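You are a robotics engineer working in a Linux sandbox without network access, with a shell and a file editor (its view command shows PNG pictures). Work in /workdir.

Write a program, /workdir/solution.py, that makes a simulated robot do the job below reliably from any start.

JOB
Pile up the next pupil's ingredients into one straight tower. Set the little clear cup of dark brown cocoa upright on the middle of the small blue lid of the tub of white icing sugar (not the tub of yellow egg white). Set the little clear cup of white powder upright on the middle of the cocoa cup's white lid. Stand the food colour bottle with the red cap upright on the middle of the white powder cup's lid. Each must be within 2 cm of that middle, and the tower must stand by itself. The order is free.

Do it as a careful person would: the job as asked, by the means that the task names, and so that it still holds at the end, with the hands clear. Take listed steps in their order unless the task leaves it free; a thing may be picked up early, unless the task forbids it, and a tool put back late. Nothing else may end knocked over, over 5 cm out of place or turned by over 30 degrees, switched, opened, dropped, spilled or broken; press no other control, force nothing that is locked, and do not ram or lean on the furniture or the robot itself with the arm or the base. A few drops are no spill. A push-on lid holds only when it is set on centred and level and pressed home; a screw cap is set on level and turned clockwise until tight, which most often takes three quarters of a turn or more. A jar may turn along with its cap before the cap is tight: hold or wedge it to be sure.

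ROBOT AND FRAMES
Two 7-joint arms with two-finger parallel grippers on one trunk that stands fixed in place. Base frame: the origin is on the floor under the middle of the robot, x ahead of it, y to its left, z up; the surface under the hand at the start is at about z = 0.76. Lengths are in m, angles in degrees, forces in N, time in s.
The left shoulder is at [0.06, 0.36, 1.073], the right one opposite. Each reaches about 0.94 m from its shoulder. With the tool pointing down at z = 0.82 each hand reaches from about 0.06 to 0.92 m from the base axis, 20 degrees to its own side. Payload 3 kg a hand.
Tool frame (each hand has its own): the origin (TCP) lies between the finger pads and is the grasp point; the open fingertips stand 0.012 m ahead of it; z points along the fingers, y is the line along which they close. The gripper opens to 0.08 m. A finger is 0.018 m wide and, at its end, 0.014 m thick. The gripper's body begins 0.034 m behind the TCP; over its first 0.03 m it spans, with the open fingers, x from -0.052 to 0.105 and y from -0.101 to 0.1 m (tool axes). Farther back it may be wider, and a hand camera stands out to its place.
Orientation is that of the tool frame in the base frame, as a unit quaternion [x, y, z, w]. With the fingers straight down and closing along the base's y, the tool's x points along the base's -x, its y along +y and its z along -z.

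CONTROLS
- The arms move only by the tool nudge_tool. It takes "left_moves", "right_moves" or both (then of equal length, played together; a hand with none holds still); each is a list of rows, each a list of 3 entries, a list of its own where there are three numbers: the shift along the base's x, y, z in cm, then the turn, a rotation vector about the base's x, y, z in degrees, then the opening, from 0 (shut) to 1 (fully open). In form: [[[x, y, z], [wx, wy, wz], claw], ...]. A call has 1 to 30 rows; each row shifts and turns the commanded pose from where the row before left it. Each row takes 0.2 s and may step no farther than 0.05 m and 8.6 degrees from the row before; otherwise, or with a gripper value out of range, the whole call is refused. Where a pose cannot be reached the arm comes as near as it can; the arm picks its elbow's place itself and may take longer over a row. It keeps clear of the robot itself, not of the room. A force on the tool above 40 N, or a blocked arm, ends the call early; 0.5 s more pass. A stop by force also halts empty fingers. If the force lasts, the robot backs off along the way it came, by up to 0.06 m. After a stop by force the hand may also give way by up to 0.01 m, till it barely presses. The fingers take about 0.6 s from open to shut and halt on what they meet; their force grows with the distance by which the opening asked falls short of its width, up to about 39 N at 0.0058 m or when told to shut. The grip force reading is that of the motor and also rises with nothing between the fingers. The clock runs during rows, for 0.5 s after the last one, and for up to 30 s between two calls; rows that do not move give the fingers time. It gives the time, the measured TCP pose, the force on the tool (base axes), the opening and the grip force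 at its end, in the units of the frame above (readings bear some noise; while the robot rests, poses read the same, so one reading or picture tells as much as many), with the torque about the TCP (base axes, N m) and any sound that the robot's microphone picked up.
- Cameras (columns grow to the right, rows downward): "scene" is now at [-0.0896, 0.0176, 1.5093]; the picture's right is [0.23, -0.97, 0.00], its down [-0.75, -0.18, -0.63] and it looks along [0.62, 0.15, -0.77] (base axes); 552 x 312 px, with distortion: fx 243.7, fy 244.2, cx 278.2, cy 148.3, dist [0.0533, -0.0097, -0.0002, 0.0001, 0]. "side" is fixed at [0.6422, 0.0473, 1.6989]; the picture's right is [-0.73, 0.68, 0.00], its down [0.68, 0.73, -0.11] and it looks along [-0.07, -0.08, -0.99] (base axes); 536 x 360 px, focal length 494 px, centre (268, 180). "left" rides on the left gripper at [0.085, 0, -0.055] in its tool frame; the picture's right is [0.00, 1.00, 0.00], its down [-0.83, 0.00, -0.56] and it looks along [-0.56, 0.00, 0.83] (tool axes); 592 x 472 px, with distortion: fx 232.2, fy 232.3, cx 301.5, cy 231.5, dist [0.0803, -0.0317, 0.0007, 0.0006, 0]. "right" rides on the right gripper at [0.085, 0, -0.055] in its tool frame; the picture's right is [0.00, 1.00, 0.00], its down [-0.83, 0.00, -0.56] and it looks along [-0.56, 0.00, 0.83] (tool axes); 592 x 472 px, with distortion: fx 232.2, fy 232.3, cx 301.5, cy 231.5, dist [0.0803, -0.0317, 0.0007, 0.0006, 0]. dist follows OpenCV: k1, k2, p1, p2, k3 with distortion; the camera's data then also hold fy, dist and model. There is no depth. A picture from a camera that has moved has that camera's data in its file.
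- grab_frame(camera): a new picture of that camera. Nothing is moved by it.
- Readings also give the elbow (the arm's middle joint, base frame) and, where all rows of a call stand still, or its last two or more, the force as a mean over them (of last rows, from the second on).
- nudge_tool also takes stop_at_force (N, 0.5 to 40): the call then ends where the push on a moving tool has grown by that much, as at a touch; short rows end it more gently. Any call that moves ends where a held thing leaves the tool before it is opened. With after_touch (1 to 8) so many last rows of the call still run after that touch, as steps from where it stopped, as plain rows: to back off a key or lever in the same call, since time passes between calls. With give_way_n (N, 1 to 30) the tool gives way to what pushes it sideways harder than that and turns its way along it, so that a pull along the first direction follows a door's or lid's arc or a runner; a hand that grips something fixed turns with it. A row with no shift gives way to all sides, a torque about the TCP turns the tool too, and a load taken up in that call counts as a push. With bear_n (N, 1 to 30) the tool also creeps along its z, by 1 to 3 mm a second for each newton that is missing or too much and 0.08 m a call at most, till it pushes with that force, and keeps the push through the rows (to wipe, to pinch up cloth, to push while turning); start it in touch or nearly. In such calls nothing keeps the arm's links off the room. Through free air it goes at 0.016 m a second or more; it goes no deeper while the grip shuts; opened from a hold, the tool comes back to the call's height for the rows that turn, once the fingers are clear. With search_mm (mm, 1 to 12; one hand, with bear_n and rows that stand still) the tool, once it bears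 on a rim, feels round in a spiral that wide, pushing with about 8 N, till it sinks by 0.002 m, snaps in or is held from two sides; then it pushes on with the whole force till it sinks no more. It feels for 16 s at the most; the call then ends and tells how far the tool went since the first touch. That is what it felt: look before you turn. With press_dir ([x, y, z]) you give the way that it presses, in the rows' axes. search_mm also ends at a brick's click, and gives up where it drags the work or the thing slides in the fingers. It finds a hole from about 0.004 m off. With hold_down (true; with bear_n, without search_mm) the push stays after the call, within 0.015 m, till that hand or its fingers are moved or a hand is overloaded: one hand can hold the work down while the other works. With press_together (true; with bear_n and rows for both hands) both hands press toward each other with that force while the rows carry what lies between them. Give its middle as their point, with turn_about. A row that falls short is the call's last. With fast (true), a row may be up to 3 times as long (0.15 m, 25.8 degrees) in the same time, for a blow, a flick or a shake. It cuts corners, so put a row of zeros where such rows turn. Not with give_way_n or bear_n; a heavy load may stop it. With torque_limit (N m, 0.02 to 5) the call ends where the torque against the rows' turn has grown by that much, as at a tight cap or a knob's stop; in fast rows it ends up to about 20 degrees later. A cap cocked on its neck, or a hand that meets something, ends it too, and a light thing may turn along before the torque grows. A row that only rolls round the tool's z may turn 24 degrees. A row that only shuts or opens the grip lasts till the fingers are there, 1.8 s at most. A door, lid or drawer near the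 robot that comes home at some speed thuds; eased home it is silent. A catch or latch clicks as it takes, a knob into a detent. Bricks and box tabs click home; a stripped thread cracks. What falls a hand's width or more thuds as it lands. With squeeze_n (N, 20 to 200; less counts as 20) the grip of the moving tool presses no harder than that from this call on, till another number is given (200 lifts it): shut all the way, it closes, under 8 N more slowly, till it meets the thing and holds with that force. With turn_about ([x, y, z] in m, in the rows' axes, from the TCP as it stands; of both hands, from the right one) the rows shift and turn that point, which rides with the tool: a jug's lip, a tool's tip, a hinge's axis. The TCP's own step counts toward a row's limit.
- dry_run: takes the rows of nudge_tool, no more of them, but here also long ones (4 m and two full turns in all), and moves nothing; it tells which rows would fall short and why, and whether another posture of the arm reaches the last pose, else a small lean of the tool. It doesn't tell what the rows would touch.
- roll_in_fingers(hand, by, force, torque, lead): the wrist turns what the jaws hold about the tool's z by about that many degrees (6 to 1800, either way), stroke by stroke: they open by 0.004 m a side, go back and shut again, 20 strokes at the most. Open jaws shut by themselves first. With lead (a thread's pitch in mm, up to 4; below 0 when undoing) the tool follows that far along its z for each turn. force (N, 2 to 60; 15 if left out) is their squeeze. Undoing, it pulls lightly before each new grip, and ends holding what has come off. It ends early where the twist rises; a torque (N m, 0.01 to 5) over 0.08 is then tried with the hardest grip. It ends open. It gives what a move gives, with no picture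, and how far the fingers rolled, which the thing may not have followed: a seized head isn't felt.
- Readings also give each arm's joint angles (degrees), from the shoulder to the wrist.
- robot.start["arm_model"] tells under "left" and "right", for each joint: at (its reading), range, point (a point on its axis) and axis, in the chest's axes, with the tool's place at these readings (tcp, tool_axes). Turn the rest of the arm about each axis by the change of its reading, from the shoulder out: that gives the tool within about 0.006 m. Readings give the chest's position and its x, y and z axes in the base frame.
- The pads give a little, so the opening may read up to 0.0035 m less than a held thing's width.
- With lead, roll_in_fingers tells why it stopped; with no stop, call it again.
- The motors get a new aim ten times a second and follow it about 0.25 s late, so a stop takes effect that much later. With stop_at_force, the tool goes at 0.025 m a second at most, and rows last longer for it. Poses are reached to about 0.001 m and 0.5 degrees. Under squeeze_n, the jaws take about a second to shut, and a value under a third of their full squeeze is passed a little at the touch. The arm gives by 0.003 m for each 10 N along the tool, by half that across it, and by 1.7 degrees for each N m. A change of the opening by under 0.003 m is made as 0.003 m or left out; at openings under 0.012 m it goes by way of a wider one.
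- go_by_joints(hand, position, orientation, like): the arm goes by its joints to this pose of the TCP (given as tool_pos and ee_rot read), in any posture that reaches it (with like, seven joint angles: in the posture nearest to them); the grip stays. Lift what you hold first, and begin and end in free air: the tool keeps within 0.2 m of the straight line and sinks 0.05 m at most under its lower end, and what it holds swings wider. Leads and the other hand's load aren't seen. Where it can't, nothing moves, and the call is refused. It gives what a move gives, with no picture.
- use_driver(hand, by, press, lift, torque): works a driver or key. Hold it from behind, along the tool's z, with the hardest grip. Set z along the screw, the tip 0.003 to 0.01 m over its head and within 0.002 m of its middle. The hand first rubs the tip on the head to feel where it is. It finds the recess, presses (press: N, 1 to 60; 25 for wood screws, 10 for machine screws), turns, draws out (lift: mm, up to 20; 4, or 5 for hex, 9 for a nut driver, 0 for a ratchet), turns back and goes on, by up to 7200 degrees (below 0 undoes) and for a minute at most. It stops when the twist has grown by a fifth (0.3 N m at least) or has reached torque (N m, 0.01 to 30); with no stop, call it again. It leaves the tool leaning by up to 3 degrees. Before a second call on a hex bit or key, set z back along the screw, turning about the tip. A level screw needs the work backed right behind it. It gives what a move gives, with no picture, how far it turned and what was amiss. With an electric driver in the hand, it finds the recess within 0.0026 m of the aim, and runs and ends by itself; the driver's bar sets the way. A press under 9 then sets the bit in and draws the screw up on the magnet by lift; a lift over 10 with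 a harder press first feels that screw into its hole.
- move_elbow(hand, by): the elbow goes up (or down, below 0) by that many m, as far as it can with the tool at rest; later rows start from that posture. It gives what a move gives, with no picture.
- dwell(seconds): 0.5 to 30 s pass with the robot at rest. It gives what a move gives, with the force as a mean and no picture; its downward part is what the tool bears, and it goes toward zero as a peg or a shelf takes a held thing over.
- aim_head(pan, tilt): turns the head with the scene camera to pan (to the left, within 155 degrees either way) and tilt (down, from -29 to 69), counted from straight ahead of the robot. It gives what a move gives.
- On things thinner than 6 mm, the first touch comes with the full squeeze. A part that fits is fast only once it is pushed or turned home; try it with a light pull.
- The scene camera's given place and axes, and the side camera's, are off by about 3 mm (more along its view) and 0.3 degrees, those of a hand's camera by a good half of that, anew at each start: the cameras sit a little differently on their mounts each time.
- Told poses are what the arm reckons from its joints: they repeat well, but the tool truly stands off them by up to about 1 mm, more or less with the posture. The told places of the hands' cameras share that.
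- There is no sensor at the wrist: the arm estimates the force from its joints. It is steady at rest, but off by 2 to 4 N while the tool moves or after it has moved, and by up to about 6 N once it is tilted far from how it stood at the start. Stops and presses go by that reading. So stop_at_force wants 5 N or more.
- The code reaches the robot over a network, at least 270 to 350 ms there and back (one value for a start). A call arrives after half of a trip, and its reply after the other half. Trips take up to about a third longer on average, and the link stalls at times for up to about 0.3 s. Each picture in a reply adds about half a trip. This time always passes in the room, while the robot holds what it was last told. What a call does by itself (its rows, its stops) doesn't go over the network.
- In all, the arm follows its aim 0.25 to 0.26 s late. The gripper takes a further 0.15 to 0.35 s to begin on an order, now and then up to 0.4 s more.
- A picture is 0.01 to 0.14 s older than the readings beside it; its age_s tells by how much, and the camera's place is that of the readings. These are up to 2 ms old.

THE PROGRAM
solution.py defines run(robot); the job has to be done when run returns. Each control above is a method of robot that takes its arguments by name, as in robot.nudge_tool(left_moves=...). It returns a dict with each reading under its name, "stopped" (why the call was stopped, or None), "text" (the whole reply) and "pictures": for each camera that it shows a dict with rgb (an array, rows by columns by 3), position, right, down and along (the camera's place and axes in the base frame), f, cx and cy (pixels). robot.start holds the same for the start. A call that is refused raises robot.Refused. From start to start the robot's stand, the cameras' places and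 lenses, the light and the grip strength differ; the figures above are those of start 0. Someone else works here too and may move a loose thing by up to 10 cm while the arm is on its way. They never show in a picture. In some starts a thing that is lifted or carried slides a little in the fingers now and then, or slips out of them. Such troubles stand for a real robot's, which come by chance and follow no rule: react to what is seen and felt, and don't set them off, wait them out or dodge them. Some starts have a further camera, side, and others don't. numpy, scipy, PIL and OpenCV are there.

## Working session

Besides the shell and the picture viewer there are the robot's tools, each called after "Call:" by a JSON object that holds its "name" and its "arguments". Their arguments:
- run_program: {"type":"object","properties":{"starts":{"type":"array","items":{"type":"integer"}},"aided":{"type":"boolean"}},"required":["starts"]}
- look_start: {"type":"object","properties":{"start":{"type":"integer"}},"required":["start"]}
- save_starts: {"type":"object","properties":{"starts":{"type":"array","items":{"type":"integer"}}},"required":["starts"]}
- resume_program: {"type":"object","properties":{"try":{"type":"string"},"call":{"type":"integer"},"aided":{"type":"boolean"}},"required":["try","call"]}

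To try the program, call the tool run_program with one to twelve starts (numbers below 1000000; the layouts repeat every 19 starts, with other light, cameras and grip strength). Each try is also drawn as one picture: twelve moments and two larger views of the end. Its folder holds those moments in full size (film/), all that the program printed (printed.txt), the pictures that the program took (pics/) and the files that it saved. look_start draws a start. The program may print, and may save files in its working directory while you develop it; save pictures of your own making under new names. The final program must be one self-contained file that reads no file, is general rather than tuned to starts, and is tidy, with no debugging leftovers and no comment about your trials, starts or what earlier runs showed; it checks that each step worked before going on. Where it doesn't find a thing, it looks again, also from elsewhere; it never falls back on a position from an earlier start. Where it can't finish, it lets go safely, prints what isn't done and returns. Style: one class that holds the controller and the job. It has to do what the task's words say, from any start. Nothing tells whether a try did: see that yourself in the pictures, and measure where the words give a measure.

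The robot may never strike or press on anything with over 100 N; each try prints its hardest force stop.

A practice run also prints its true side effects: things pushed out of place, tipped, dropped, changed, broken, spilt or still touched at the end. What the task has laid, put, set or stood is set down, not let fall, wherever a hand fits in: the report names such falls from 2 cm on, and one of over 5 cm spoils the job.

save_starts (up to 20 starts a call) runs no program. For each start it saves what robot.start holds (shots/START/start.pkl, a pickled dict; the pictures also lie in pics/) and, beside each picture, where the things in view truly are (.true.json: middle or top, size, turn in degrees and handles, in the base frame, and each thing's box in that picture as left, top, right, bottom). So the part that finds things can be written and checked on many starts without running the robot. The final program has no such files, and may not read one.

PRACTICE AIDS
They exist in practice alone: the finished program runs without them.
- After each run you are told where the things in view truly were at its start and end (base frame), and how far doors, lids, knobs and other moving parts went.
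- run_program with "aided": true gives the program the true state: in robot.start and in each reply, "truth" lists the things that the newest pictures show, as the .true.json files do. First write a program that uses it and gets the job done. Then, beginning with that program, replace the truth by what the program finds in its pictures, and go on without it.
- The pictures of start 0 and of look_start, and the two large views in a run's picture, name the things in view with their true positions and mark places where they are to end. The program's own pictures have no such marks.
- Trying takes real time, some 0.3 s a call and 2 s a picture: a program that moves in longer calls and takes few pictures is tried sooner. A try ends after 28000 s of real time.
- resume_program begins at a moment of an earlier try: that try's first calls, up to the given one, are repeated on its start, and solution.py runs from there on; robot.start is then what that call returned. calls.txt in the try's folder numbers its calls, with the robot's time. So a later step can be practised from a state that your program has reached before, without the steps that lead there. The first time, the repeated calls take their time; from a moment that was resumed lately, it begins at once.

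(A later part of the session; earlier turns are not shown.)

```bash
cd /workdir; wc -l main.py; cat main.py | sed -n 1,360p
```

```text
691 main.py
"""Stacks the cocoa cup, the white powder cup and the red-capped bottle on the icing sugar tub.

The job goes in rounds: look over the table, check the tower, fetch the next thing and set it
down by touch. A step that fails ends its round, and the next round looks from elsewhere.

A pose is [x, y, z, yaw, tilt, roll] in m and degrees. With all angles at zero the fingers point
down and the hand's camera is on the robot's side; a positive tilt swings the fingers forward.
The place of a thing is that of its foot, the middle of its underside.
"""
from types import SimpleNamespace

import cv2
import numpy as np
from scipy.ndimage import map_coordinates
from scipy.spatial.transform import Rotation

UP = np.array([0.0, 0.0, 1.0])
FINGERS_DOWN = Rotation.from_quat([0, 1, 0, 0])
SHOULDERS = {"left": np.array([0.06, 0.36]), "right": np.array([0.06, -0.36])}
FULL_OPENING = 0.08
SQUEEZE = 20
REACH = 0.92
PARK_X, PARK_Y, PARK_Z = 0.39, 0.39, 1.08

TABLE = 0.76
TUB_HEIGHT = 0.059
WORK_MIDDLE, WORK_HALF = np.array([0.64, 0.0, TABLE]), 0.44
OFF_MIDDLE = 0.012  # A thing farther than this from the middle of its lid is set again.
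MOST_SLIDE = 0.008  # A thing that has slid farther in the fingers is put back and taken anew.
ROUNDS = 18

# Each outlook is a pose for the look over the table and a swing for the closer looks.
OUTLOOKS = [([0.56, -0.08, 1.07, 10, 0, 0], 0), ([0.50, 0.03, 1.07, 15, 0, 0], 20),
            ([0.56, -0.25, 1.07, 5, 0, 0], -20), ([0.42, -0.10, 1.07, 5, -10, 0], 35),
            ([0.60, -0.05, 1.02, 15, 5, 0], -35)]

# Points on the underside, the fingers and the front of the open hand, with a margin (tool frame).
HAND_POINTS = np.array(
    [(x, y, -0.03) for x in np.arange(-0.06, 0.116, 0.0125) for y in np.arange(-0.11, 0.111, 0.0125)
     if x < 0.045 or abs(y) < 0.036]
    + [(x, side * y, z) for x in (-0.012, 0, 0.012) for y in (0.04, 0.05, 0.06)
       for z in (0.008, -0.01) for side in (-1, 1)]
    + [(-0.06, y, z) for y in np.arange(-0.05, 0.051, 0.0125) for z in np.arange(-0.16, -0.04, 0.02)])

# The colour maps of a picture. BARE is the tablecloth, OPEN the cloth or a blue lid.
WHITE, BLUE, RED, YELLOW, BARE, OPEN, LIGHT = range(7)


def ring(profile, angles):
    """Points at each (radius, height) round a thing's axis; angle 0 faces the camera."""
    cos, sin = np.cos(np.radians(angles)), np.sin(np.radians(angles))
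    return np.vstack([np.stack(np.broadcast_arrays(r * cos, r * sin, z), -1) for r, z in profile])


def rim(edges, angles, side):
    """Points just inside (-1) or outside (1) a lid's outline: its top edge far, its low edge near."""
    radius, z = (np.interp(np.cos(np.radians(angles)), [-0.4, 0.5], ends) for ends in zip(*edges))
    return ring([(radius + side * gap, z) for gap in (0.0015, 0.003, 0.005)], angles)


# A shape has parts (points, colour map, value wanted there) and the least score that counts.
ALL_ROUND, FAR_SIDE = np.arange(5, 360, 10), np.arange(55, 310, 10)
FRONT, BACK = np.arange(-60, 61, 30), np.arange(120, 241, 30)
TUB_LID, CUP_LID = [(0.0508, 0.061), (0.0538, 0.054)], [(0.0263, 0.031), (0.0284, 0.026)]
CAP_FLANKS = [(ring([(0.012, 0.074), (0.015, 0.074), (0.012, 0.082), (0.015, 0.082)], [angle]), RED, 0)
              for angle in (90, 270)]
SHOULDER = (ring([(0.0155, 0.055), (0.014, 0.058)], FRONT), WHITE, 1)
TUB = SimpleNamespace(least=0.56, parts=[
    (rim(TUB_LID, ALL_ROUND, -1), BLUE, 1),
    (rim(TUB_LID, ALL_ROUND, 1), BLUE, 0),
    (ring([(0.045, 0.015), (0.045, 0.03)], FRONT), YELLOW, 0)])
CUP = SimpleNamespace(least=0.28, parts=[
    (ring([(0.008, 0.031), (0.018, 0.031)], ALL_ROUND[::4]), WHITE, 1),
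    (rim(CUP_LID, FAR_SIDE, -1), WHITE, 1),
    *[(rim(CUP_LID, sector, 1), WHITE, 0) for sector in np.array_split(FAR_SIDE, 3)],
    (ring([(0.04, 0.03), (0.05, 0.03)], FAR_SIDE), OPEN, 1)])
BOTTLE = SimpleNamespace(least=0.33, parts=[
    (np.vstack([ring([(0.01, 0.073), (0.01, 0.08)], FRONT),
                ring([(0.005, 0.086), (0.0075, 0.086)], BACK)]), RED, 1),
    (ring([(0.0105, 0.086), (0.0135, 0.086)], BACK), RED, 0),
    SHOULDER, *CAP_FLANKS])
LYING_BOTTLE = SimpleNamespace(least=0.3, parts=[
    (ring([(0.01, 0.073), (0.01, 0.078), (0.01, 0.083)], FRONT), RED, 1),
    (ring([(0.016, 0.045)], FRONT), RED, 1),
    (ring([(0.016, 0.003), (0.016, 0.008)], FRONT), BARE, 0),
    (ring([(0.02, z) for z in (0.005, 0.015, 0.025, 0.05)], [90, 270]), BARE, 1),
    SHOULDER, *CAP_FLANKS])
BOTTLE_RADIUS, CAP_MIDDLE = 0.016, 0.078

# The things in their order from below. The pads must not catch in the lower edge of a lid or cap:
# they hold a cup by its wall, under the lid, and the bottle well over cap and neck.
PORTION_CUP = dict(shape=CUP, height=0.030, grip=0.0164, widths=(0.045, 0.054))
COCOA = SimpleNamespace(name="the cocoa cup", **PORTION_CUP)
POWDER = SimpleNamespace(name="the white powder cup", **PORTION_CUP)
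COLOUR = SimpleNamespace(name="the red food colour bottle", shape=BOTTLE, height=0.086, grip=0.0745,
                         widths=(0.017, 0.024))
THINGS = [COCOA, POWDER, COLOUR]
FALLEN = SimpleNamespace(name="the fallen bottle", grip=CAP_MIDDLE, widths=(0.017, 0.035))


class TowerBuilder:
    """The controller and the job. A step that fails raises RuntimeError."""

    def __init__(self, robot):
        self.robot = robot
        self.readings = dict(robot.start)
        self.hand = "right"
        self.aims = {hand: self.measured(hand) for hand in SHOULDERS}
        self.claws = {hand: 1.0 for hand in SHOULDERS}
        self.tint_counts = {hand: np.zeros((200, 200)) for hand in SHOULDERS}
        self.views = []  # The pictures of this round.
        self.swing = 0
        self.held = None
        self.tub = None
        self.laid = 0  # The most things that can be on the tower.
        self.done = 0  # The things that were seen in their place.
        self.offsets = np.zeros((len(THINGS) + 1, 3))  # Of each lid's middle from the tub's.

    # ---------------------------------------------------------------- the job

    def build(self):
        setbacks = 0
        self.attempt(self.clear_hands)
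        for _ in range(ROUNDS):
            if not self.attempt(self.play_round, *OUTLOOKS[setbacks % len(OUTLOOKS)]):
                setbacks += 1
            if self.done == len(THINGS):
                break
        if not any(self.attempt(self.put_back) for _ in range(2)):
            self.attempt(self.let_go)
        if not any(self.attempt(self.clear_hands) for _ in range(2)):
            print("Not done: the hands could not be cleared.")
        for thing in THINGS[self.done:]:
            print(f"Not done: {thing.name} was not seen in its place on the tower.")
        if self.done == len(THINGS):
            print("The tower stands.")

    def attempt(self, step, *arguments):
        try:
            step(*arguments)
        except (RuntimeError, self.robot.Refused) as trouble:
            print(f"Setback: {trouble}")
            return False
        return True

    def play_round(self, viewpoint, swing):
        self.put_back()
        self.views, self.swing = [], swing
        self.use("right")
        self.travel(np.array(viewpoint, float))
        overview = self.look()
        self.tub = self.locate(overview, TUB, WORK_MIDDLE, WORK_HALF, "the icing sugar tub")
        foot = self.check_tower()
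        if self.done == len(THINGS):
            return
        thing = THINGS[self.done]
        if foot is None:
            foot = self.find_bottle(overview) if thing is COLOUR else self.find_cup(overview, thing)
        if foot is not None:
            self.pick(thing, foot)
            self.place()

    def clear_hands(self):
        self.use("left" if self.hand == "right" else "right")
        self.park()

    def seat(self, level):
        """The middle of the lid that the thing of this level is to stand on."""
        height = TUB_HEIGHT + sum(thing.height for thing in THINGS[:level])
        return self.tub + self.offsets[level] + height * UP

    def check_tower(self):
        """Counts the things in their place; returns the top one's foot if it is off the middle."""
        if not self.laid:
            return None
        self.use(self.hand_for(self.tub))
        behind = 0.02 if THINGS[self.laid - 1] is COLOUR else -0.045
        self.travel(self.vantage(self.tub, behind, max(self.safe_height(), TABLE + 0.21), -5))
        view = self.look()
        self.tub = self.locate(view, TUB, self.tub, 0.03, "the tub under the tower")
        tops = [(score, level, foot) for level in range(self.laid)
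                for score, foot in self.find(view, THINGS[level].shape, self.seat(level), 0.044)]
        if not tops:
            self.done = 0
            return None
        _, self.done, foot = max(tops, key=lambda top: top[0])
        if np.linalg.norm(foot - self.seat(self.done)) > OFF_MIDDLE:
            print(f"Setting {THINGS[self.done].name} again: it is off the middle.")
            return foot
        self.done += 1
        self.offsets[self.done, :2] = (foot - self.tub)[:2]
        return None

    def find_cup(self, overview, thing):
        """While both cups are on the table, the cocoa is the one with the darker content."""
        feet = [foot for _, foot in self.find(overview, CUP, WORK_MIDDLE, WORK_HALF, count=5)
                if not self.behind_tower(overview, foot)]
        if thing is POWDER and feet:
            return feet[0]
        cups = []
        for foot in feet:
            cups += self.inspect_cup(foot)
            if len(cups) == 2:
                (dark, cocoa), (light, _) = sorted(cups, key=lambda cup: cup[0])
                if not light - dark > 0.08:
                    raise RuntimeError("the two cups look alike")
                return cocoa
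        raise RuntimeError(f"{thing.name} is not in sight")

    def behind_tower(self, view, foot):
        """Whether a lid seen at this place is really the one on top of the tower."""
        lid, top = foot + COCOA.height * UP, self.seat(self.done)
        sight = view["position"] - lid
        return np.linalg.norm(lid + sight * (top - lid)[2] / sight[2] - top) < 0.04

    def inspect_cup(self, foot):
        """Looks at a cup's wall from low down; returns [(its brightness, the foot)] or []."""
        def blocked(swing):
            eye = self.vantage(foot, 0.3, TABLE + 0.17, 0, swing)[:3]
            across = np.cross(eye - foot, UP) / 0.3
            lines = [np.linspace(foot, eye, 30)[4:18] + gap * across for gap in (-0.025, 0, 0.025)]
            return self.clutter(np.vstack(lines)) + abs(swing) / 20

        swing = min((0, -20, 20, -40, 40), key=blocked)
        self.travel(self.vantage(foot, 0.2, self.safe_height(), 10, swing))
        view = self.look()
        cups = []
        for _, foot in self.find(view, CUP, foot, 0.02):
            wall = [self.read(view, ring([(0.021, z)], np.arange(-45, 46, 15)), LIGHT, foot)
                    for z in (0.002, 0.005, 0.008, 0.011)]
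            cups.append((np.min(wall) / self.read(view, CUP.parts[0][0], LIGHT, foot)[0], foot))
        return cups

    def find_bottle(self, overview):
        """Returns the foot of the standing bottle, or None if it had to be raised off its side."""
        standing = self.find(overview, BOTTLE, WORK_MIDDLE, WORK_HALF)
        lying = self.find_lying(overview, WORK_MIDDLE, WORK_HALF)
        if lying and not (standing and standing[0][0] > lying[0][0]):
            print(f"Picking up {COLOUR.name}: it lies on its side.")
            self.raise_bottle(*lying[0][1:])
            return None
        if not standing:
            raise RuntimeError(f"{COLOUR.name} is not in sight")
        return standing[0][1]

    def raise_bottle(self, cap, heading):
        """Takes the lying bottle by its cap, turns it a quarter and stands it on a free spot.

        Where the hand can't lean over the cap, it takes the body and only lays it on that spot.
        """
        self.use(self.hand_for(cap + 0.1 * self.direction(heading)))
        self.travel(self.vantage(cap, 0.0, self.safe_height() + 0.03, -10))
        cap, heading = self.locate_lying(cap, 0.03)
        ahead, axis = self.heading(cap), self.direction(heading)
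        along, against = ((heading - ahead + flip + 180) % 360 - 180 for flip in (0, 180))
        options = [(self.pose(cap, ahead + along, -35), 0)]
        options += [(self.pose(cap - back * axis, ahead + turn, tilt), 20 + abs(turn) / 30 + abs(tilt) / 15)
                    for back in (0.035, 0.05, 0.065) for turn in (along, against) for tilt in (-15, 0, 15)]
        grasp = self.choose([(pose, cost) for pose, cost in options
                             if abs(pose[3] - ahead) < 125 and self.clears_tower(pose)])
        self.travel(self.at_height(grasp, cap[2] + 0.07))
        grasp[:3] += self.locate_lying(cap, 0.012)[0] - cap + 0.002 * UP
        self.grip(FALLEN, grasp)
        self.lift()
        height, tilt = (TABLE + CAP_MIDDLE, 55) if grasp[4] == -35 else (grasp[2], grasp[4])
        turn = 0 if axis @ self.direction(grasp[3]) > 0 else np.copysign(80, against)
        room = ring([(0.03, 0.01), (0.07, 0.01)], ALL_ROUND)
        goal = self.choose([(self.pose([*spot[:2], height], self.heading(spot) + turn, tilt),
                             30 * np.linalg.norm(spot - cap) + self.clutter(spot + room))
                            for spot in self.grid(np.array([0.56, -0.16, TABLE]), 0.12, 0.04)
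                            if np.linalg.norm(spot - self.tub) > 0.21])
        self.cross(goal)
        self.set_down(goal)

    def pick(self, thing, foot):
        self.use(self.hand_for(foot))
        self.travel(self.vantage(foot, 0.06, foot[2] + thing.height + 0.14, 10))
        foot = self.locate(self.look(), thing.shape, foot, 0.024, thing.name)
        grasp = self.choose([(self.pose(foot + thing.grip * UP, self.heading(foot) + turn, tilt),
                              abs(turn) / 15 + (tilt / 7) ** 2)
                             for turn in range(-90, 91, 15) for tilt in (0, 7, 14, 21)])
        self.travel(self.at_height(grasp, foot[2] + thing.height + 0.035))
        foot = self.locate(self.look(), thing.shape, foot, 0.012, thing.name)
        grasp[:2] = foot[:2]
        self.grip(thing, grasp)
        if thing is COLOUR:
            feet = self.grid(foot, 0.008, 0.0005)
            seen = feet[self.match(self.look(), BOTTLE, feet).argmax()]
            tool = self.measured()
            self.held.foot_in_tool = self.orientation(tool).inv().apply(seen - tool[:3])
        self.lift()

    def grip(self, thing, grasp):
        self.move(self.at_height(grasp, self.aims[self.hand][2]))
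        if self.move(grasp, step=0.006, touch=8):
            raise RuntimeError(f"the hand met something on its way down to {thing.name}")
        self.require_at(grasp)
        self.set_claw([0.0], squeeze_n=SQUEEZE)
        if not thing.widths[0] < self.opening() < thing.widths[1]:
            raise RuntimeError(f"the fingers did not close on {thing.name}")
        self.held = SimpleNamespace(thing=thing, origin=grasp, width=self.opening(), slide=0.0, foot_in_tool=None)

    def lift(self):
        for height, step in ((self.held.origin[2] + 0.015, 0.005), (self.safe_height(), 0.015)):
            self.move(self.at_height(self.held.origin, max(height, self.aims[self.hand][2])), step)
            self.check_hold()
            if self.held.slide > MOST_SLIDE:
                raise RuntimeError(f"{self.held.thing.name} slid in the fingers")

    def check_hold(self, view=None):
        """Makes sure that the thing is still held, and sees how far the bottle has slid."""
        held = self.held
        if not self.gripping():
            raise RuntimeError(f"{held.thing.name} slipped out of the fingers")
        if held.foot_in_tool is not None:
            tool, slides = self.measured(), np.arange(-0.004, 0.024, 0.0005)
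            feet = tool[:3] + self.orientation(tool).apply(held.foot_in_tool) - np.outer(slides, UP)
            scores = self.match(view or self.look(), BOTTLE, feet)
            if scores.max() < 0.1:
                raise RuntimeError(f"{held.thing.name} is not seen upright between the fingers")
            held.slide = slides[scores.argmax()]

    def place(self):
        """Aims halfway between the middles of the lid below and the tub, to keep the tower straight."""
        grip, tilt = self.held.thing.grip * UP, self.held.origin[4]
        goal = self.choose([(self.pose(self.seat(self.done) + grip, self.heading(self.tub) + turn, tilt),
                             abs(turn) / 5) for turn in range(-45, 46, 15)])
        for _ in range(3):
            self.cross(goal)
            view = self.look()
            self.check_hold(view)
            self.tub = self.locate(view, TUB, self.tub, 0.12, "the tub under the hand")
            goal[:3] = self.seat(self.done) - self.offsets[self.done] / 2 + grip
            if np.linalg.norm((goal - self.measured())[:2]) < 0.01:
                self.laid = max(self.laid, self.done + 1)
                self.set_down(goal)
                return
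        raise RuntimeError("the hand does not get over the tub")

    def set_down(self, goal):
        """Lowers the held thing till it touches and lets go. A touch at an odd height is felt again."""
        expected = goal[2] + self.held.slide
        over = self.at_height(goal, self.aims[self.hand][2])
        self.move(over)
        self.require_at(over)
        self.move(self.at_height(goal, min(expected + 0.008, over[2])), step=0.004, touch=8)
        felt = expected
        for _ in range(4):
            touched = self.move(self.at_height(goal, expected - 0.01), step=0.001, touch=5)
            if not self.gripping():
                raise RuntimeError(f"{self.held.thing.name} slipped out on the way down")
            height = self.measured()[2]
            if not touched or height > expected + 0.022:
                break
            if abs(height - felt) < 0.0025:
                self.release()
                return
            felt = height
            self.move(self.at_height(goal, height + 0.005), step=0.003)
        raise RuntimeError(f"no footing was felt for {self.held.thing.name}")
```

```bash
cd /workdir; cat main.py | sed -n 360,760p; echo ------; cat hook.py; echo ------; cat exp7.py
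```

```text
        raise RuntimeError(f"no footing was felt for {self.held.thing.name}")

    def release(self):
        """Eases the grip, lifts the fingertips over the rim of the lid below, opens and rises."""
        claw = self.opening() / FULL_OPENING
        self.set_claw([claw + ease for ease in (0.02, 0.02, 0.06, 0.12, 0.2)])
        self.held = None
        self.move(self.at_height(self.aims[self.hand], self.measured()[2] + 0.003))
        self.set_claw([1.0])
        self.rise()

    def put_back(self):
        """Frees the hand after a setback: a thing that is still held goes back where it was."""
        if self.held:
            self.set_claw([0.0])  # A grip that has gone slack may still have the thing.
        if self.held and self.gripping():
            self.cross(self.held.origin)
            self.set_down(self.held.origin)
        elif self.claws[self.hand] < 1:
            self.release()

    def let_go(self):
        """Lowers the hand where it is till its load rests on something, and opens it."""
        if self.held:
            self.move(self.at_height(self.aims[self.hand], TABLE + self.held.thing.grip), 0.002, touch=8)
        self.release()

    # ---------------------------------------------------------------- choosing poses

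    @staticmethod
    def pose(position, yaw, tilt):
        return np.array([*position, yaw, tilt, 0.0])

    @staticmethod
    def at_height(pose, z):
        return np.array([*pose[:2], z, *pose[3:]])

    @staticmethod
    def orientation(pose):
        return Rotation.from_euler("ZYX", pose[..., 3:] * [1, -1, 1], degrees=True) * FINGERS_DOWN

    @staticmethod
    def direction(heading):
        angle = np.radians(heading)
        return np.stack([np.cos(angle), np.sin(angle), 0 * angle], -1)

    @staticmethod
    def hand_for(point):
        """The right hand, unless the point is far for it and nearer to the left one."""
        left, right = (np.linalg.norm(point[:2] - SHOULDERS[hand]) for hand in ("left", "right"))
        return "left" if right > max(left, 0.72) else "right"

    def heading(self, point):
        x, y = point[:2] - SHOULDERS[self.hand]
        return np.degrees(np.arctan2(y, x))

    def vantage(self, point, behind, z, tilt, swing=0):
        """A pose that faces a point from some way behind it."""
        yaw = self.heading(point) + self.swing + swing
        return self.at_height(self.pose(point - behind * self.direction(yaw), yaw, tilt), z)

    def safe_height(self):
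        """The height at which the hand and its load pass over the bottles and the tower."""
        tallest = max(COLOUR.height, TUB_HEIGHT + sum(thing.height for thing in THINGS[:self.laid]))
        return TABLE + tallest + 0.035 + (self.held.thing.grip if self.held else 0.018)

    def clutter(self, points):
        """How many of the points no picture of this round shows free, with bare cloth behind them."""
        free = np.fmax.reduce([self.sample(view, points, BARE) for view in self.views])
        return np.sum(1 - np.nan_to_num(free))

    def clears_tower(self, pose):
        x, y, z = (pose[:3] + self.orientation(pose).apply(HAND_POINTS) - self.tub).T
        return np.all(np.hypot(x, y) > np.where(z < TUB_HEIGHT, 0.052, 0.03))

    def choose(self, options):
        """Of (pose, cost) options, the reachable one with the least cost, clutter and stretch."""
        def total(option):
            pose, cost = option
            axes = self.orientation(pose)
            points = pose[:3] + axes.apply(HAND_POINTS)
            wrist = pose[:2] - axes.apply([0, 0, 0.18])[:2]
            stretch = max(0.0, np.linalg.norm(wrist - SHOULDERS[self.hand]) - 0.765)
            return cost + self.clutter(points[points[:, 2] < TABLE + 0.125]) + stretch / 0.004

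        for pose, _ in sorted(options, key=total)[:20]:
            over = self.at_height(pose, max(pose[2], self.safe_height()))
            rows = self.rows(self.aims[self.hand], over, 12) + self.rows(over, pose, 3)
            if "fall short" not in self.robot.dry_run(**{f"{self.hand}_moves": rows})["text"]:
                return pose
        raise RuntimeError(f"the {self.hand} hand has no way to the place")

    # ---------------------------------------------------------------- moving

    def measured(self, hand=None):
        hand = hand or self.hand
        turn = Rotation.from_quat(self.readings[f"{hand}_ee_rot"]) * FINGERS_DOWN.inv()
        return np.array([*self.readings[f"{hand}_tool_pos"], *turn.as_euler("ZYX", degrees=True) * [1, -1, 1]])

    def opening(self):
        return self.readings[f"{self.hand}_gripper_width"]

    def gripping(self):
        return abs(self.opening() - self.held.width) < 0.004 and self.readings[f"{self.hand}_grasp_force"] > 8

    def is_at(self, pose):
        here = self.measured()
        turn = self.orientation(here) * self.orientation(pose).inv()
        return np.linalg.norm((here - pose)[:3]) < 0.004 and np.degrees(turn.magnitude()) < 2

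    def require_at(self, pose):
        if not self.is_at(pose):
            raise RuntimeError(f"the {self.hand} hand fell short of its aim")

    def rows(self, start, goal, count):
        poses = np.linspace(start, goal, count + 1)
        shifts = np.diff(poses[:, :3], axis=0) * 100
        turns = (self.orientation(poses[1:]) * self.orientation(poses[:-1]).inv()).as_rotvec(degrees=True)
        return [[shift.tolist(), turn.tolist(), self.claws[self.hand]] for shift, turn in zip(shifts, turns)]

    def nudge(self, rows, **options):
        self.readings.update(self.robot.nudge_tool(**{f"{self.hand}_moves": rows}, **options))
        return self.readings["stopped"]

    def move(self, goal, step=0.045, touch=None):
        """Goes straight to a pose, `step` m a row. With `touch` (N) it tells whether it was stopped."""
        start = self.aims[self.hand]
        count = int(max(np.linalg.norm((goal - start)[:3]) / step, np.linalg.norm((goal - start)[3:]) / 7)) + 1
        rows, stopped = self.rows(start, goal, count), None
        while rows and not stopped:
            stopped = self.nudge(rows[:30], **({"stop_at_force": touch} if touch else {}))
            rows = rows[30:]
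        self.aims[self.hand] = goal.copy() if not stopped and self.is_at(goal) else self.measured()
        if stopped and not touch:
            raise RuntimeError(stopped)
        return bool(stopped)

    def set_claw(self, claws, **options):
        claws = [min(1.0, claw) for claw in claws]
        self.claws[self.hand] = claws[-1]
        if self.nudge([[[0, 0, 0], [0, 0, 0], claw] for claw in claws], **options):
            self.aims[self.hand] = self.measured()

    def rise(self):
        here = self.aims[self.hand]
        if here[2] < self.safe_height() - 0.002:
            self.move(self.at_height(here, self.safe_height()), step=0.015)

    def cross(self, goal):
        """Goes over the things on the table to above a pose."""
        if not self.is_at(self.at_height(goal, self.measured()[2])):
            self.rise()
            self.move(self.at_height(goal, max(goal[2], self.safe_height())), 0.025 if self.held else 0.045)

    def travel(self, goal):
        """Brings the empty hand to a pose; from its parking place it first goes sideways."""
        if self.is_at(self.parking()):
            self.move(self.pose([PARK_X, goal[1], PARK_Z], 0, 0))
        self.cross(goal)
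        if not self.is_at(goal):
            self.move(goal, step=0.03)

    def parking(self):
        return self.pose([PARK_X, np.copysign(PARK_Y, SHOULDERS[self.hand][1]), PARK_Z], 0, 0)

    def park(self):
        """Draws the hand back toward the robot and then to its own side."""
        if not self.is_at(self.parking()):
            self.cross(self.pose([PARK_X, self.aims[self.hand][1], PARK_Z], 0, 0))
            self.move(self.parking())

    def use(self, hand):
        if hand != self.hand:
            self.park()
            self.hand = hand

    # ---------------------------------------------------------------- seeing

    def look(self):
        """Takes a picture with the working hand and adds its colour maps."""
        self.readings.update(self.robot.grab_frame(camera=self.hand))
        view = dict(self.readings["pictures"][self.hand])
        rgb = cv2.GaussianBlur(np.asarray(view["rgb"], np.float32), (0, 0), 1.0)
        hidden = self.hand_mask(view)
        green, blue = self.tints(rgb, hidden)
        light = rgb.mean(2) / np.median(rgb[~hidden])

        def ramp(value, none, full):
            return np.clip((value - none) / (full - none), 0, 1)

        maps = np.empty((7, *hidden.shape), np.float32)
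        maps[WHITE] = (ramp(green, 0.01, 0.07) * ramp(green, 0.2, 0.14) * ramp(abs(blue - 0.03), 0.2, 0.1)
                       * ramp(light, 0.25, 0.4))
        maps[BLUE] = ramp(blue, 0.08, 0.24) * ramp(green, 0.25, 0.15)
        maps[RED] = ramp(green, -0.07, -0.25)
        maps[YELLOW] = ramp(green, 0.1, 0.2) * ramp(blue, -0.2, -0.4)
        maps[BARE] = ramp(np.hypot(green, blue / 2), 0.05, 0.025)
        maps[OPEN] = np.maximum(maps[BARE], maps[BLUE])
        maps[LIGHT] = light
        maps[:, hidden] = np.nan
        view["maps"] = maps
        self.views.append(view)
        return view

    def hand_mask(self, view):
        """The pixels that the hand's own fingers and body cover."""
        tool, inner = self.measured(), self.opening() / 2
        tip = [(inner + y, z) for y in (-0.001, 0.016) for z in (-0.007, 0.013)]
        link = [(inner + 0.002, -0.003), (inner + 0.014, -0.003), (inner + 0.014, -0.036), (inner + 0.038, -0.036)]

        def pixels(points):
            return np.stack(self.project(view, tool[:3] + self.orientation(tool).apply(points)), -1).astype(np.int32)

        mask = np.zeros(np.shape(view["rgb"])[:2], np.uint8)
        for outline in (tip, link):
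            for side in (-1, 1):
                corners = [(x, side * y, z) for x in (-0.011, 0.011) for y, z in outline]
                cv2.fillConvexPoly(mask, cv2.convexHull(pixels(corners)), 1)
        mask[pixels([0.023, 0, -0.034])[1]:] = 1
        return mask > 0

    def tints(self, rgb, hidden):
        """How much greener and bluer each pixel is than the tablecloth, the camera's commonest colour."""
        log, clipped = np.log(rgb + 8), rgb > 250
        plain = log[~hidden & ~clipped.any(2) & (rgb.min(2) > 50)]
        counts = self.tint_counts[self.hand]
        counts += np.histogram2d(*(plain[:, ::2] - plain[:, 1:2]).T, bins=200, range=[(-0.5, 0.5)] * 2)[0]
        peak = np.unravel_index(cv2.GaussianBlur(counts, (0, 0), 2).argmax(), counts.shape)
        log = log - np.insert((np.array(peak) - 99.5) / 200, 1, 0)
        # A clipped channel is at least as bright as the others; where green is clipped, all is white.
        log = np.maximum(log, np.where(clipped, np.inf, log).min(2, keepdims=True).clip(max=6))
        r, g, b = np.moveaxis(log, -1, 0)
        return np.where(clipped[..., 1], 0.08, g - (r + b) / 2), np.where(clipped[..., 1], 0.03, b - r)

    @staticmethod
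    def project(view, points):
        axes = np.array([view["right"], view["down"], view["along"]])
        x, y, z = np.moveaxis((points - view["position"]) @ axes.T, -1, 0)
        x, y = x / np.maximum(z, 1e-6), y / np.maximum(z, 1e-6)
        k1, k2, p1, p2, k3 = view.get("dist", np.zeros(5))
        r2 = np.minimum(x * x + y * y, 2.5)
        scale = 1 + r2 * (k1 + r2 * (k2 + r2 * k3))
        x, y = (x * scale + 2 * p1 * x * y + p2 * (r2 + 2 * x * x),
                y * scale + 2 * p2 * x * y + p1 * (r2 + 2 * y * y))
        return view["f"] * x + view["cx"], view.get("fy", view["f"]) * y + view["cy"]

    def sample(self, view, points, colour):
        """A colour map's values at points in the room; NaN where the picture doesn't show them."""
        column, row = self.project(view, points)
        return map_coordinates(view["maps"][colour], [row, column], order=1, cval=np.nan)

    def read(self, view, points, colour, feet, axes=UP):
        """The mean of a colour map over a shape's points, for each of the shape's places."""
        feet = np.atleast_2d(feet)
        axes = np.broadcast_to(axes, feet.shape)
        sides = np.cross(axes, view["position"] - feet)
        sides /= np.linalg.norm(sides, axis=1, keepdims=True) + 1e-9
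        values = self.sample(view, feet[:, None] + points @ np.stack([np.cross(sides, axes), sides, axes], 1), colour)
        seen = np.isfinite(values).sum(1)
        return np.where(seen > 0.55 * len(points), np.nansum(values, 1) / np.maximum(seen, 1), np.nan)

    def match(self, view, shape, feet, axes=UP):
        """Scores from 0 to 1. The first part has to be in sight; others that aren't cost a little.

        As the camera's place is least sure along its view, the shape is tried at three depths.
        """
        sights = feet + shape.parts[0][0][:, 2].mean() * axes - view["position"]
        sights /= np.linalg.norm(sights, axis=1, keepdims=True)
        scores = []
        for depth in (-0.006, 0, 0.006):
            fits = [1 - abs(wanted - self.read(view, points, colour, feet + depth * sights, axes))
                    for points, colour, wanted in shape.parts]
            scores.append(np.nan_to_num(fits[0]) * np.prod(np.nan_to_num(fits[1:], nan=0.7), axis=0))
        return np.max(scores, axis=0)

    @staticmethod
    def grid(middle, half, step):
        """A level square of places."""
        steps = np.arange(-half, half + step / 2, step)
        return middle + np.stack(np.broadcast_arrays(steps[:, None], steps, 0.0), -1).reshape(-1, 3)

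    @staticmethod
    def in_reach(places):
        distances = [np.linalg.norm(places[:, :2] - point, axis=1) for point in SHOULDERS.values()]
        return places[np.minimum(*distances) < REACH]

    def find(self, view, shape, middle, half, count=1):
        """The best (score, foot) of an upright shape within a square, best first."""
        points, colour, _ = shape.parts[0]
        feet = self.in_reach(self.grid(middle, half, 0.004))
        feet = feet[self.read(view, points[::len(points) // 8], colour, feet) > 0.4]
        scores, found = self.match(view, shape, feet), []
        while len(feet) and len(found) < count + 2:
            foot = feet[scores.argmax()]
            apart = np.linalg.norm(feet - foot, axis=1) > 0.04
            feet, scores = feet[apart], scores[apart]
            for step in (0.001, 0.0003):
                near = self.grid(foot, 4 * step, step)
                fine = self.match(view, shape, near)
                foot = near[fine.argmax()]
            found.append((fine.max(), foot))
        return sorted((hit for hit in found if hit[0] > shape.least), key=lambda hit: -hit[0])[:count]

    def locate(self, view, shape, middle, half, name):
        found = self.find(view, shape, middle, half)
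        if not found:
            raise RuntimeError(f"{name} is not where it was looked for")
        return found[0][1]

    def find_lying(self, view, middle, half):
        """Looks for the bottle on its side; returns [(score, its cap, the cap's heading)] or []."""
        caps = self.in_reach(self.grid(self.at_height(middle, TABLE + BOTTLE_RADIUS), half, 0.003))
        caps, headings = caps[self.sample(view, caps, RED) > 0.6], np.arange(0, 360, 6)
        if not len(caps):
            return []
        for _ in range(2):
            caps, headings = np.repeat(caps, len(headings), axis=0), np.tile(headings, len(caps))
            axes = self.direction(headings)
            scores = self.match(view, LYING_BOTTLE, caps - CAP_MIDDLE * axes, axes)
            cap, heading = caps[scores.argmax()], headings[scores.argmax()]
            caps, headings = self.grid(cap, 0.003, 0.0005), heading + np.arange(-6, 7)
        return [(scores.max(), cap, heading)] if scores.max() > LYING_BOTTLE.least else []

    def locate_lying(self, cap, half):
        found = self.find_lying(self.look(), cap, half)
        if not found:
            raise RuntimeError(f"{COLOUR.name} does not lie where it was looked for")
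        return found[0][1:]


def run(robot):
    TowerBuilder(robot).build()
------


# ---- dev hook
import time as _time
_log = []
def _say(*a):
    _log.append(" ".join(str(x) for x in a))
def _f(x):
    return np.array2string(np.asarray(x, float), precision=4, suppress_small=True, max_line_width=200)
def _wrap(name, show):
    old = getattr(TowerBuilder, name)
    def new(self, *a, **k):
        t = _time.process_time()
        try:
            r = old(self, *a, **k)
        except Exception as e:
            _say(f"[{self.readings['time']:.1f}] {name} RAISED {e!r}")
            raise
        _say(f"[{self.readings['time']:.1f}] {name} ({_time.process_time()-t:.2f}s)", show(self, r, *a, **k))
        return r
    setattr(TowerBuilder, name, new)
_names = {id(TUB): "TUB", id(CUP): "CUP", id(BOTTLE): "BOTTLE"}
_pics = [0]
def _look(s, r):
    _pics[0] += 1
    return f"pic {_pics[0]} {s.hand} at {_f(s.measured())}"
_wrap("look", _look)
_wrap("find", lambda s, r, v, sh, m, h, count=1: f"{_names[id(sh)]} near {_f(m)} {h}: " + "; ".join(f"{a:.2f} {_f(b)}" for a, b in r))
_wrap("find_lying", lambda s, r, *a: "; ".join(f"{a:.2f} {_f(b)} {c:.0f}" for a, b, c in r))
_wrap("choose", lambda s, r, *a: _f(r))
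_wrap("inspect_cup", lambda s, r, *a: "; ".join(f"{a:.2f} {_f(b)}" for a, b in r))
_wrap("check_hold", lambda s, r, *a: f"slide {s.held.slide:.4f} w {s.opening():.4f} F {s.readings[s.hand+'_grasp_force']}")
_wrap("nudge", lambda s, r, rows, **o: f"{s.hand} n={len(rows)} {o} -> {_f(s.measured())} w {s.opening():.4f} g {s.readings[s.hand+'_grasp_force']} F {s.readings[s.hand+'_contact_force']} {(r or '')[:50]}")
_wrap("check_tower", lambda s, r: f"done {s.done} laid {s.laid} offsets {_f(s.offsets[:, :2].ravel())}")


def run(robot):
    try:
        b = TowerBuilder(robot)
        globals().get("_prologue", lambda b: None)(b)
        b.build()
    finally:
        open("dev.log", "w").write("\n".join(_log) + "\n")
------

def _prologue(b):
    b.clear_hands()
    rng = np.random.default_rng(int(abs(b.robot.start["right_tool_pos"][0] * 1e4)))
    b.use("right")
    b.travel(np.array(OUTLOOKS[0][0], float))
    ov = b.look()
    foot = b.find_bottle(ov)
    h = 100 + rng.uniform(-90, 90)
    d = b.direction(h)
    p = b.pose(foot + 0.087 * UP - 0.035 * d, (h + 90) % 180 - 90, 0)
    b.set_claw([0.0])
    b.travel(p)
    p[:3] += 0.05 * d
    b.move(p, step=0.008)
    b.rise()
    b.set_claw([1.0])
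    print("toppled toward", round(h))
```

```bash
cd /workdir; ls runs | tail -30; for s in 200 201 202 203 204 205; do echo == $s; cat runs/020_start$s/printed.txt 2>/dev/null | uniq -c | head -12; grep -E "choose|find_lying" runs/020_start$s/dev.log | head -14; done
```

```text
015_start202
015_start203
016_start204
016_start205
016_start206
016_start207
016_start208
016_start209
016_start210
016_start211
017_start200
017_start201
017_start202
017_start206
018_start200
018_start201
018_start202
018_start203
018_start205
018_start207
019_start202
019_start203
019_start206
019_start210
020_start200
020_start201
020_start202
020_start203
020_start205
020_start207
== 200
      1 toppled toward 120
      2 Picking up the red food colour bottle: it lies on its side.
      1 The tower stands.
[11.2] find_lying (0.61s) 
[47.8] choose (0.02s) [  0.799    0.1023   0.7764 -79.2244  14.       0.    ]
[63.7] choose (0.00s) [  0.6203   0.0477   0.8354 -29.1344  14.       0.    ]
[95.6] choose (0.02s) [ 0.8197 -0.0514  0.7764 22.1076 21.      0.    ]
[110.0] choose (0.00s) [ 0.6211  0.051   0.8654 36.0547 21.      0.    ]
[131.2] find_lying (0.58s) 0.74 [ 0.5935 -0.0545  0.776 ] 124
[134.9] find_lying (0.09s) 0.88 [ 0.5945 -0.0555  0.776 ] 124
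[134.9] choose (0.01s) [  0.6141  -0.0845   0.776  -56.       0.       0.    ]
[141.4] find_lying (0.08s) 0.96 [ 0.5945 -0.053   0.776 ] 123
[155.0] choose (0.01s) [  0.56    -0.16     0.778  -58.1986   0.       0.    ]
[186.8] find_lying (0.51s) 0.86 [ 0.5435 -0.129   0.776 ] 123
[190.9] find_lying (0.08s) 0.87 [ 0.5435 -0.131   0.776 ] 124
[190.9] choose (0.01s) [  0.5435  -0.131    0.776  124.     -35.       0.    ]
[197.9] find_lying (0.07s) 0.93 [ 0.5465 -0.131   0.776 ] 123
== 201
      1 toppled toward 98
      2 Picking up the red food colour bottle: it lies on its side.
      1 Setback: stopped in row 5 (right hand): the held thing left the tool; the commanded pose is now the measured one
      3 Setback: the red food colour bottle is not in sight
      1 Picking up the red food colour bottle: it lies on its side.
      1 Setback: the hand met something on its way down to the fallen bottle
      1 Picking up the red food colour bottle: it lies on its side.
      1 Setback: the hand met something on its way down to the fallen bottle
      3 Setback: the red food colour bottle is not in sight
      1 Picking up the red food colour bottle: it lies on its side.
      1 Setback: the hand met something on its way down to the fallen bottle
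      1 Picking up the red food colour bottle: it lies on its side.
[11.3] find_lying (0.61s) 
[51.8] choose (0.02s) [  0.7489   0.099    0.7764 -35.7499   0.       0.    ]
[67.8] choose (0.01s) [  0.5697   0.0497   0.8354 -61.3326   0.       0.    ]
[103.5] choose (0.01s) [ 0.7703 -0.0503  0.7764 23.5578 14.      0.    ]
[118.9] choose (0.00s) [ 0.571   0.0474  0.8654 38.7556 14.      0.    ]
[142.4] find_lying (0.54s) 0.83 [ 0.5335 -0.045   0.776 ] 103
[145.3] find_lying (0.09s) 0.84 [ 0.5335 -0.0455  0.776 ] 103
[145.3] choose (0.01s) [  0.5447  -0.0942   0.776  103.       0.       0.    ]
[151.0] find_lying (0.07s) 0.39 [ 0.534  -0.0445  0.776 ] 103
[165.3] choose (0.01s) [ 0.68   -0.16    0.778  17.8787  0.      0.    ]
[197.8] find_lying (0.64s) 0.31 [ 0.728  -0.1455  0.776 ] 18
[201.4] find_lying (0.10s) 0.86 [ 0.7265 -0.1455  0.776 ] 18
[201.4] choose (0.01s) [  0.6932  -0.1563   0.776   18.     -15.       0.    ]
[205.6] find_lying (0.08s) 0.82 [ 0.7275 -0.1455  0.776 ] 18
== 202
      1 toppled toward 42
      1 Picking up the red food colour bottle: it lies on its side.
      1 Setback: the red food colour bottle does not lie where it was looked for
      1 Picking up the red food colour bottle: it lies on its side.
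      1 Setback: the red food colour bottle does not lie where it was looked for
      2 Setback: the red food colour bottle is not in sight
      1 Picking up the red food colour bottle: it lies on its side.
      1 Setback: the red food colour bottle does not lie where it was looked for
      1 Picking up the red food colour bottle: it lies on its side.
      1 Setback: the red food colour bottle does not lie where it was looked for
      1 Picking up the red food colour bottle: it lies on its side.
      1 Setback: the red food colour bottle does not lie where it was looked for
[12.7] find_lying (0.67s) 
[47.9] choose (0.02s) [ 0.7517  0.0491  0.7764 -9.2026  0.      0.    ]
[62.8] choose (0.00s) [  0.5697   0.001    0.8354 -50.1584   0.       0.    ]
[97.4] choose (0.02s) [ 0.7697 -0.0986  0.7764 20.22   14.      0.    ]
[113.3] choose (0.00s) [ 0.5707  0.0004  0.8654 35.2264 14.      0.    ]
[135.6] find_lying (0.62s) 0.59 [ 0.6545 -0.103   0.776 ] 58
[139.3] find_lying (0.08s) 0.90 [ 0.6545 -0.1045  0.776 ] 58
[139.3] choose (0.00s) [ 0.6201 -0.1596  0.776  58.     15.      0.    ]
[144.0] find_lying (0.06s) 
[151.5] find_lying (0.64s) 0.58 [ 0.6555 -0.1025  0.776 ] 59
[154.5] find_lying (0.07s) 0.88 [ 0.6545 -0.105   0.776 ] 57
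[154.5] choose (0.00s) [ 0.6191 -0.1595  0.776  57.     15.      0.    ]
[158.7] find_lying (0.07s) 
[166.6] find_lying (0.53s) 
== 203
      1 toppled toward 146
      3 Picking up the red food colour bottle: it lies on its side.
      1 Setback: no footing was felt for the fallen bottle
      1 Picking up the red food colour bottle: it lies on its side.
      1 Setback: no footing was felt for the fallen bottle
      1 Picking up the red food colour bottle: it lies on its side.
      1 Setback: no footing was felt for the fallen bottle
      1 Picking up the red food colour bottle: it lies on its side.
      1 Setback: no footing was felt for the fallen bottle
      1 Picking up the red food colour bottle: it lies on its side.
      1 Setback: no footing was felt for the fallen bottle
      1 Picking up the red food colour bottle: it lies on its side.
[11.3] find_lying (0.57s) 
[50.0] choose (0.02s) [  0.6973   0.099    0.7764 -52.2711   0.       0.    ]
[65.7] choose (0.01s) [  0.5187   0.0476   0.8354 -34.257    0.       0.    ]
[99.0] choose (0.02s) [ 0.7174 -0.0514  0.7764 10.1465 14.      0.    ]
[114.8] choose (0.00s) [ 0.5187  0.0474  0.8654 41.6204 14.      0.    ]
[136.4] find_lying (0.50s) 0.84 [ 0.483 -0.066  0.776] 148
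[140.1] find_lying (0.09s) 0.81 [ 0.4815 -0.0665  0.776 ] 148
[140.1] choose (0.00s) [  0.5366  -0.1009   0.776  -32.       0.       0.    ]
[146.2] find_lying (0.06s) 0.94 [ 0.4825 -0.064   0.776 ] 147
[159.9] choose (0.01s) [  0.68    -0.12     0.778  -58.8387   0.       0.    ]
[193.8] find_lying (0.54s) 0.49 [ 0.641 -0.066  0.776] 123
[197.5] find_lying (0.08s) 0.82 [ 0.6425 -0.067   0.776 ] 123
[197.5] choose (0.01s) [  0.6697  -0.1089   0.776  -57.       0.       0.    ]
[204.3] find_lying (0.08s) 0.95 [ 0.644  -0.0635  0.776 ] 122
== 204
== 205
      1 toppled toward 173
      1 Picking up the red food colour bottle: it lies on its side.
      1 Setback: the right hand has no way to the place
      1 Picking up the red food colour bottle: it lies on its side.
      1 Setback: the right hand has no way to the place
      1 Picking up the red food colour bottle: it lies on its side.
      1 Setback: the right hand has no way to the place
      1 Picking up the red food colour bottle: it lies on its side.
      1 Setback: the right hand has no way to the place
      1 Picking up the red food colour bottle: it lies on its side.
      1 Setback: the right hand has no way to the place
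      1 Picking up the red food colour bottle: it lies on its side.
[10.6] find_lying (0.61s) 
[46.8] choose (0.02s) [  0.7483   0.1      0.7764 -35.6937   0.       0.    ]
[63.8] choose (0.01s) [  0.5703   0.051    0.8354 -46.196    0.       0.    ]
[100.2] choose (0.01s) [ 0.771  -0.0487  0.7764  8.6454 14.      0.    ]
[116.6] choose (0.00s) [ 0.5709  0.0503  0.8654 38.8318 14.      0.    ]
[139.3] find_lying (0.58s) 0.85 [ 0.52   -0.0695  0.776 ] 170
[142.3] find_lying (0.08s) 0.92 [ 0.52  -0.069  0.776] 170
[142.3] choose RAISED RuntimeError('the right hand has no way to the place')
[147.8] find_lying (0.66s) 0.83 [ 0.5205 -0.0685  0.776 ] 169
[150.8] find_lying (0.07s) 0.88 [ 0.52   -0.0695  0.776 ] 171
[150.8] choose RAISED RuntimeError('the right hand has no way to the place')
[158.6] find_lying (0.53s) 0.75 [ 0.52  -0.07   0.776] 171
[162.6] find_lying (0.08s) 0.90 [ 0.52  -0.069  0.776] 170
[162.6] choose RAISED RuntimeError('the right hand has no way to the place')grep: runs/020_start204/dev.log: No such file or directory
```

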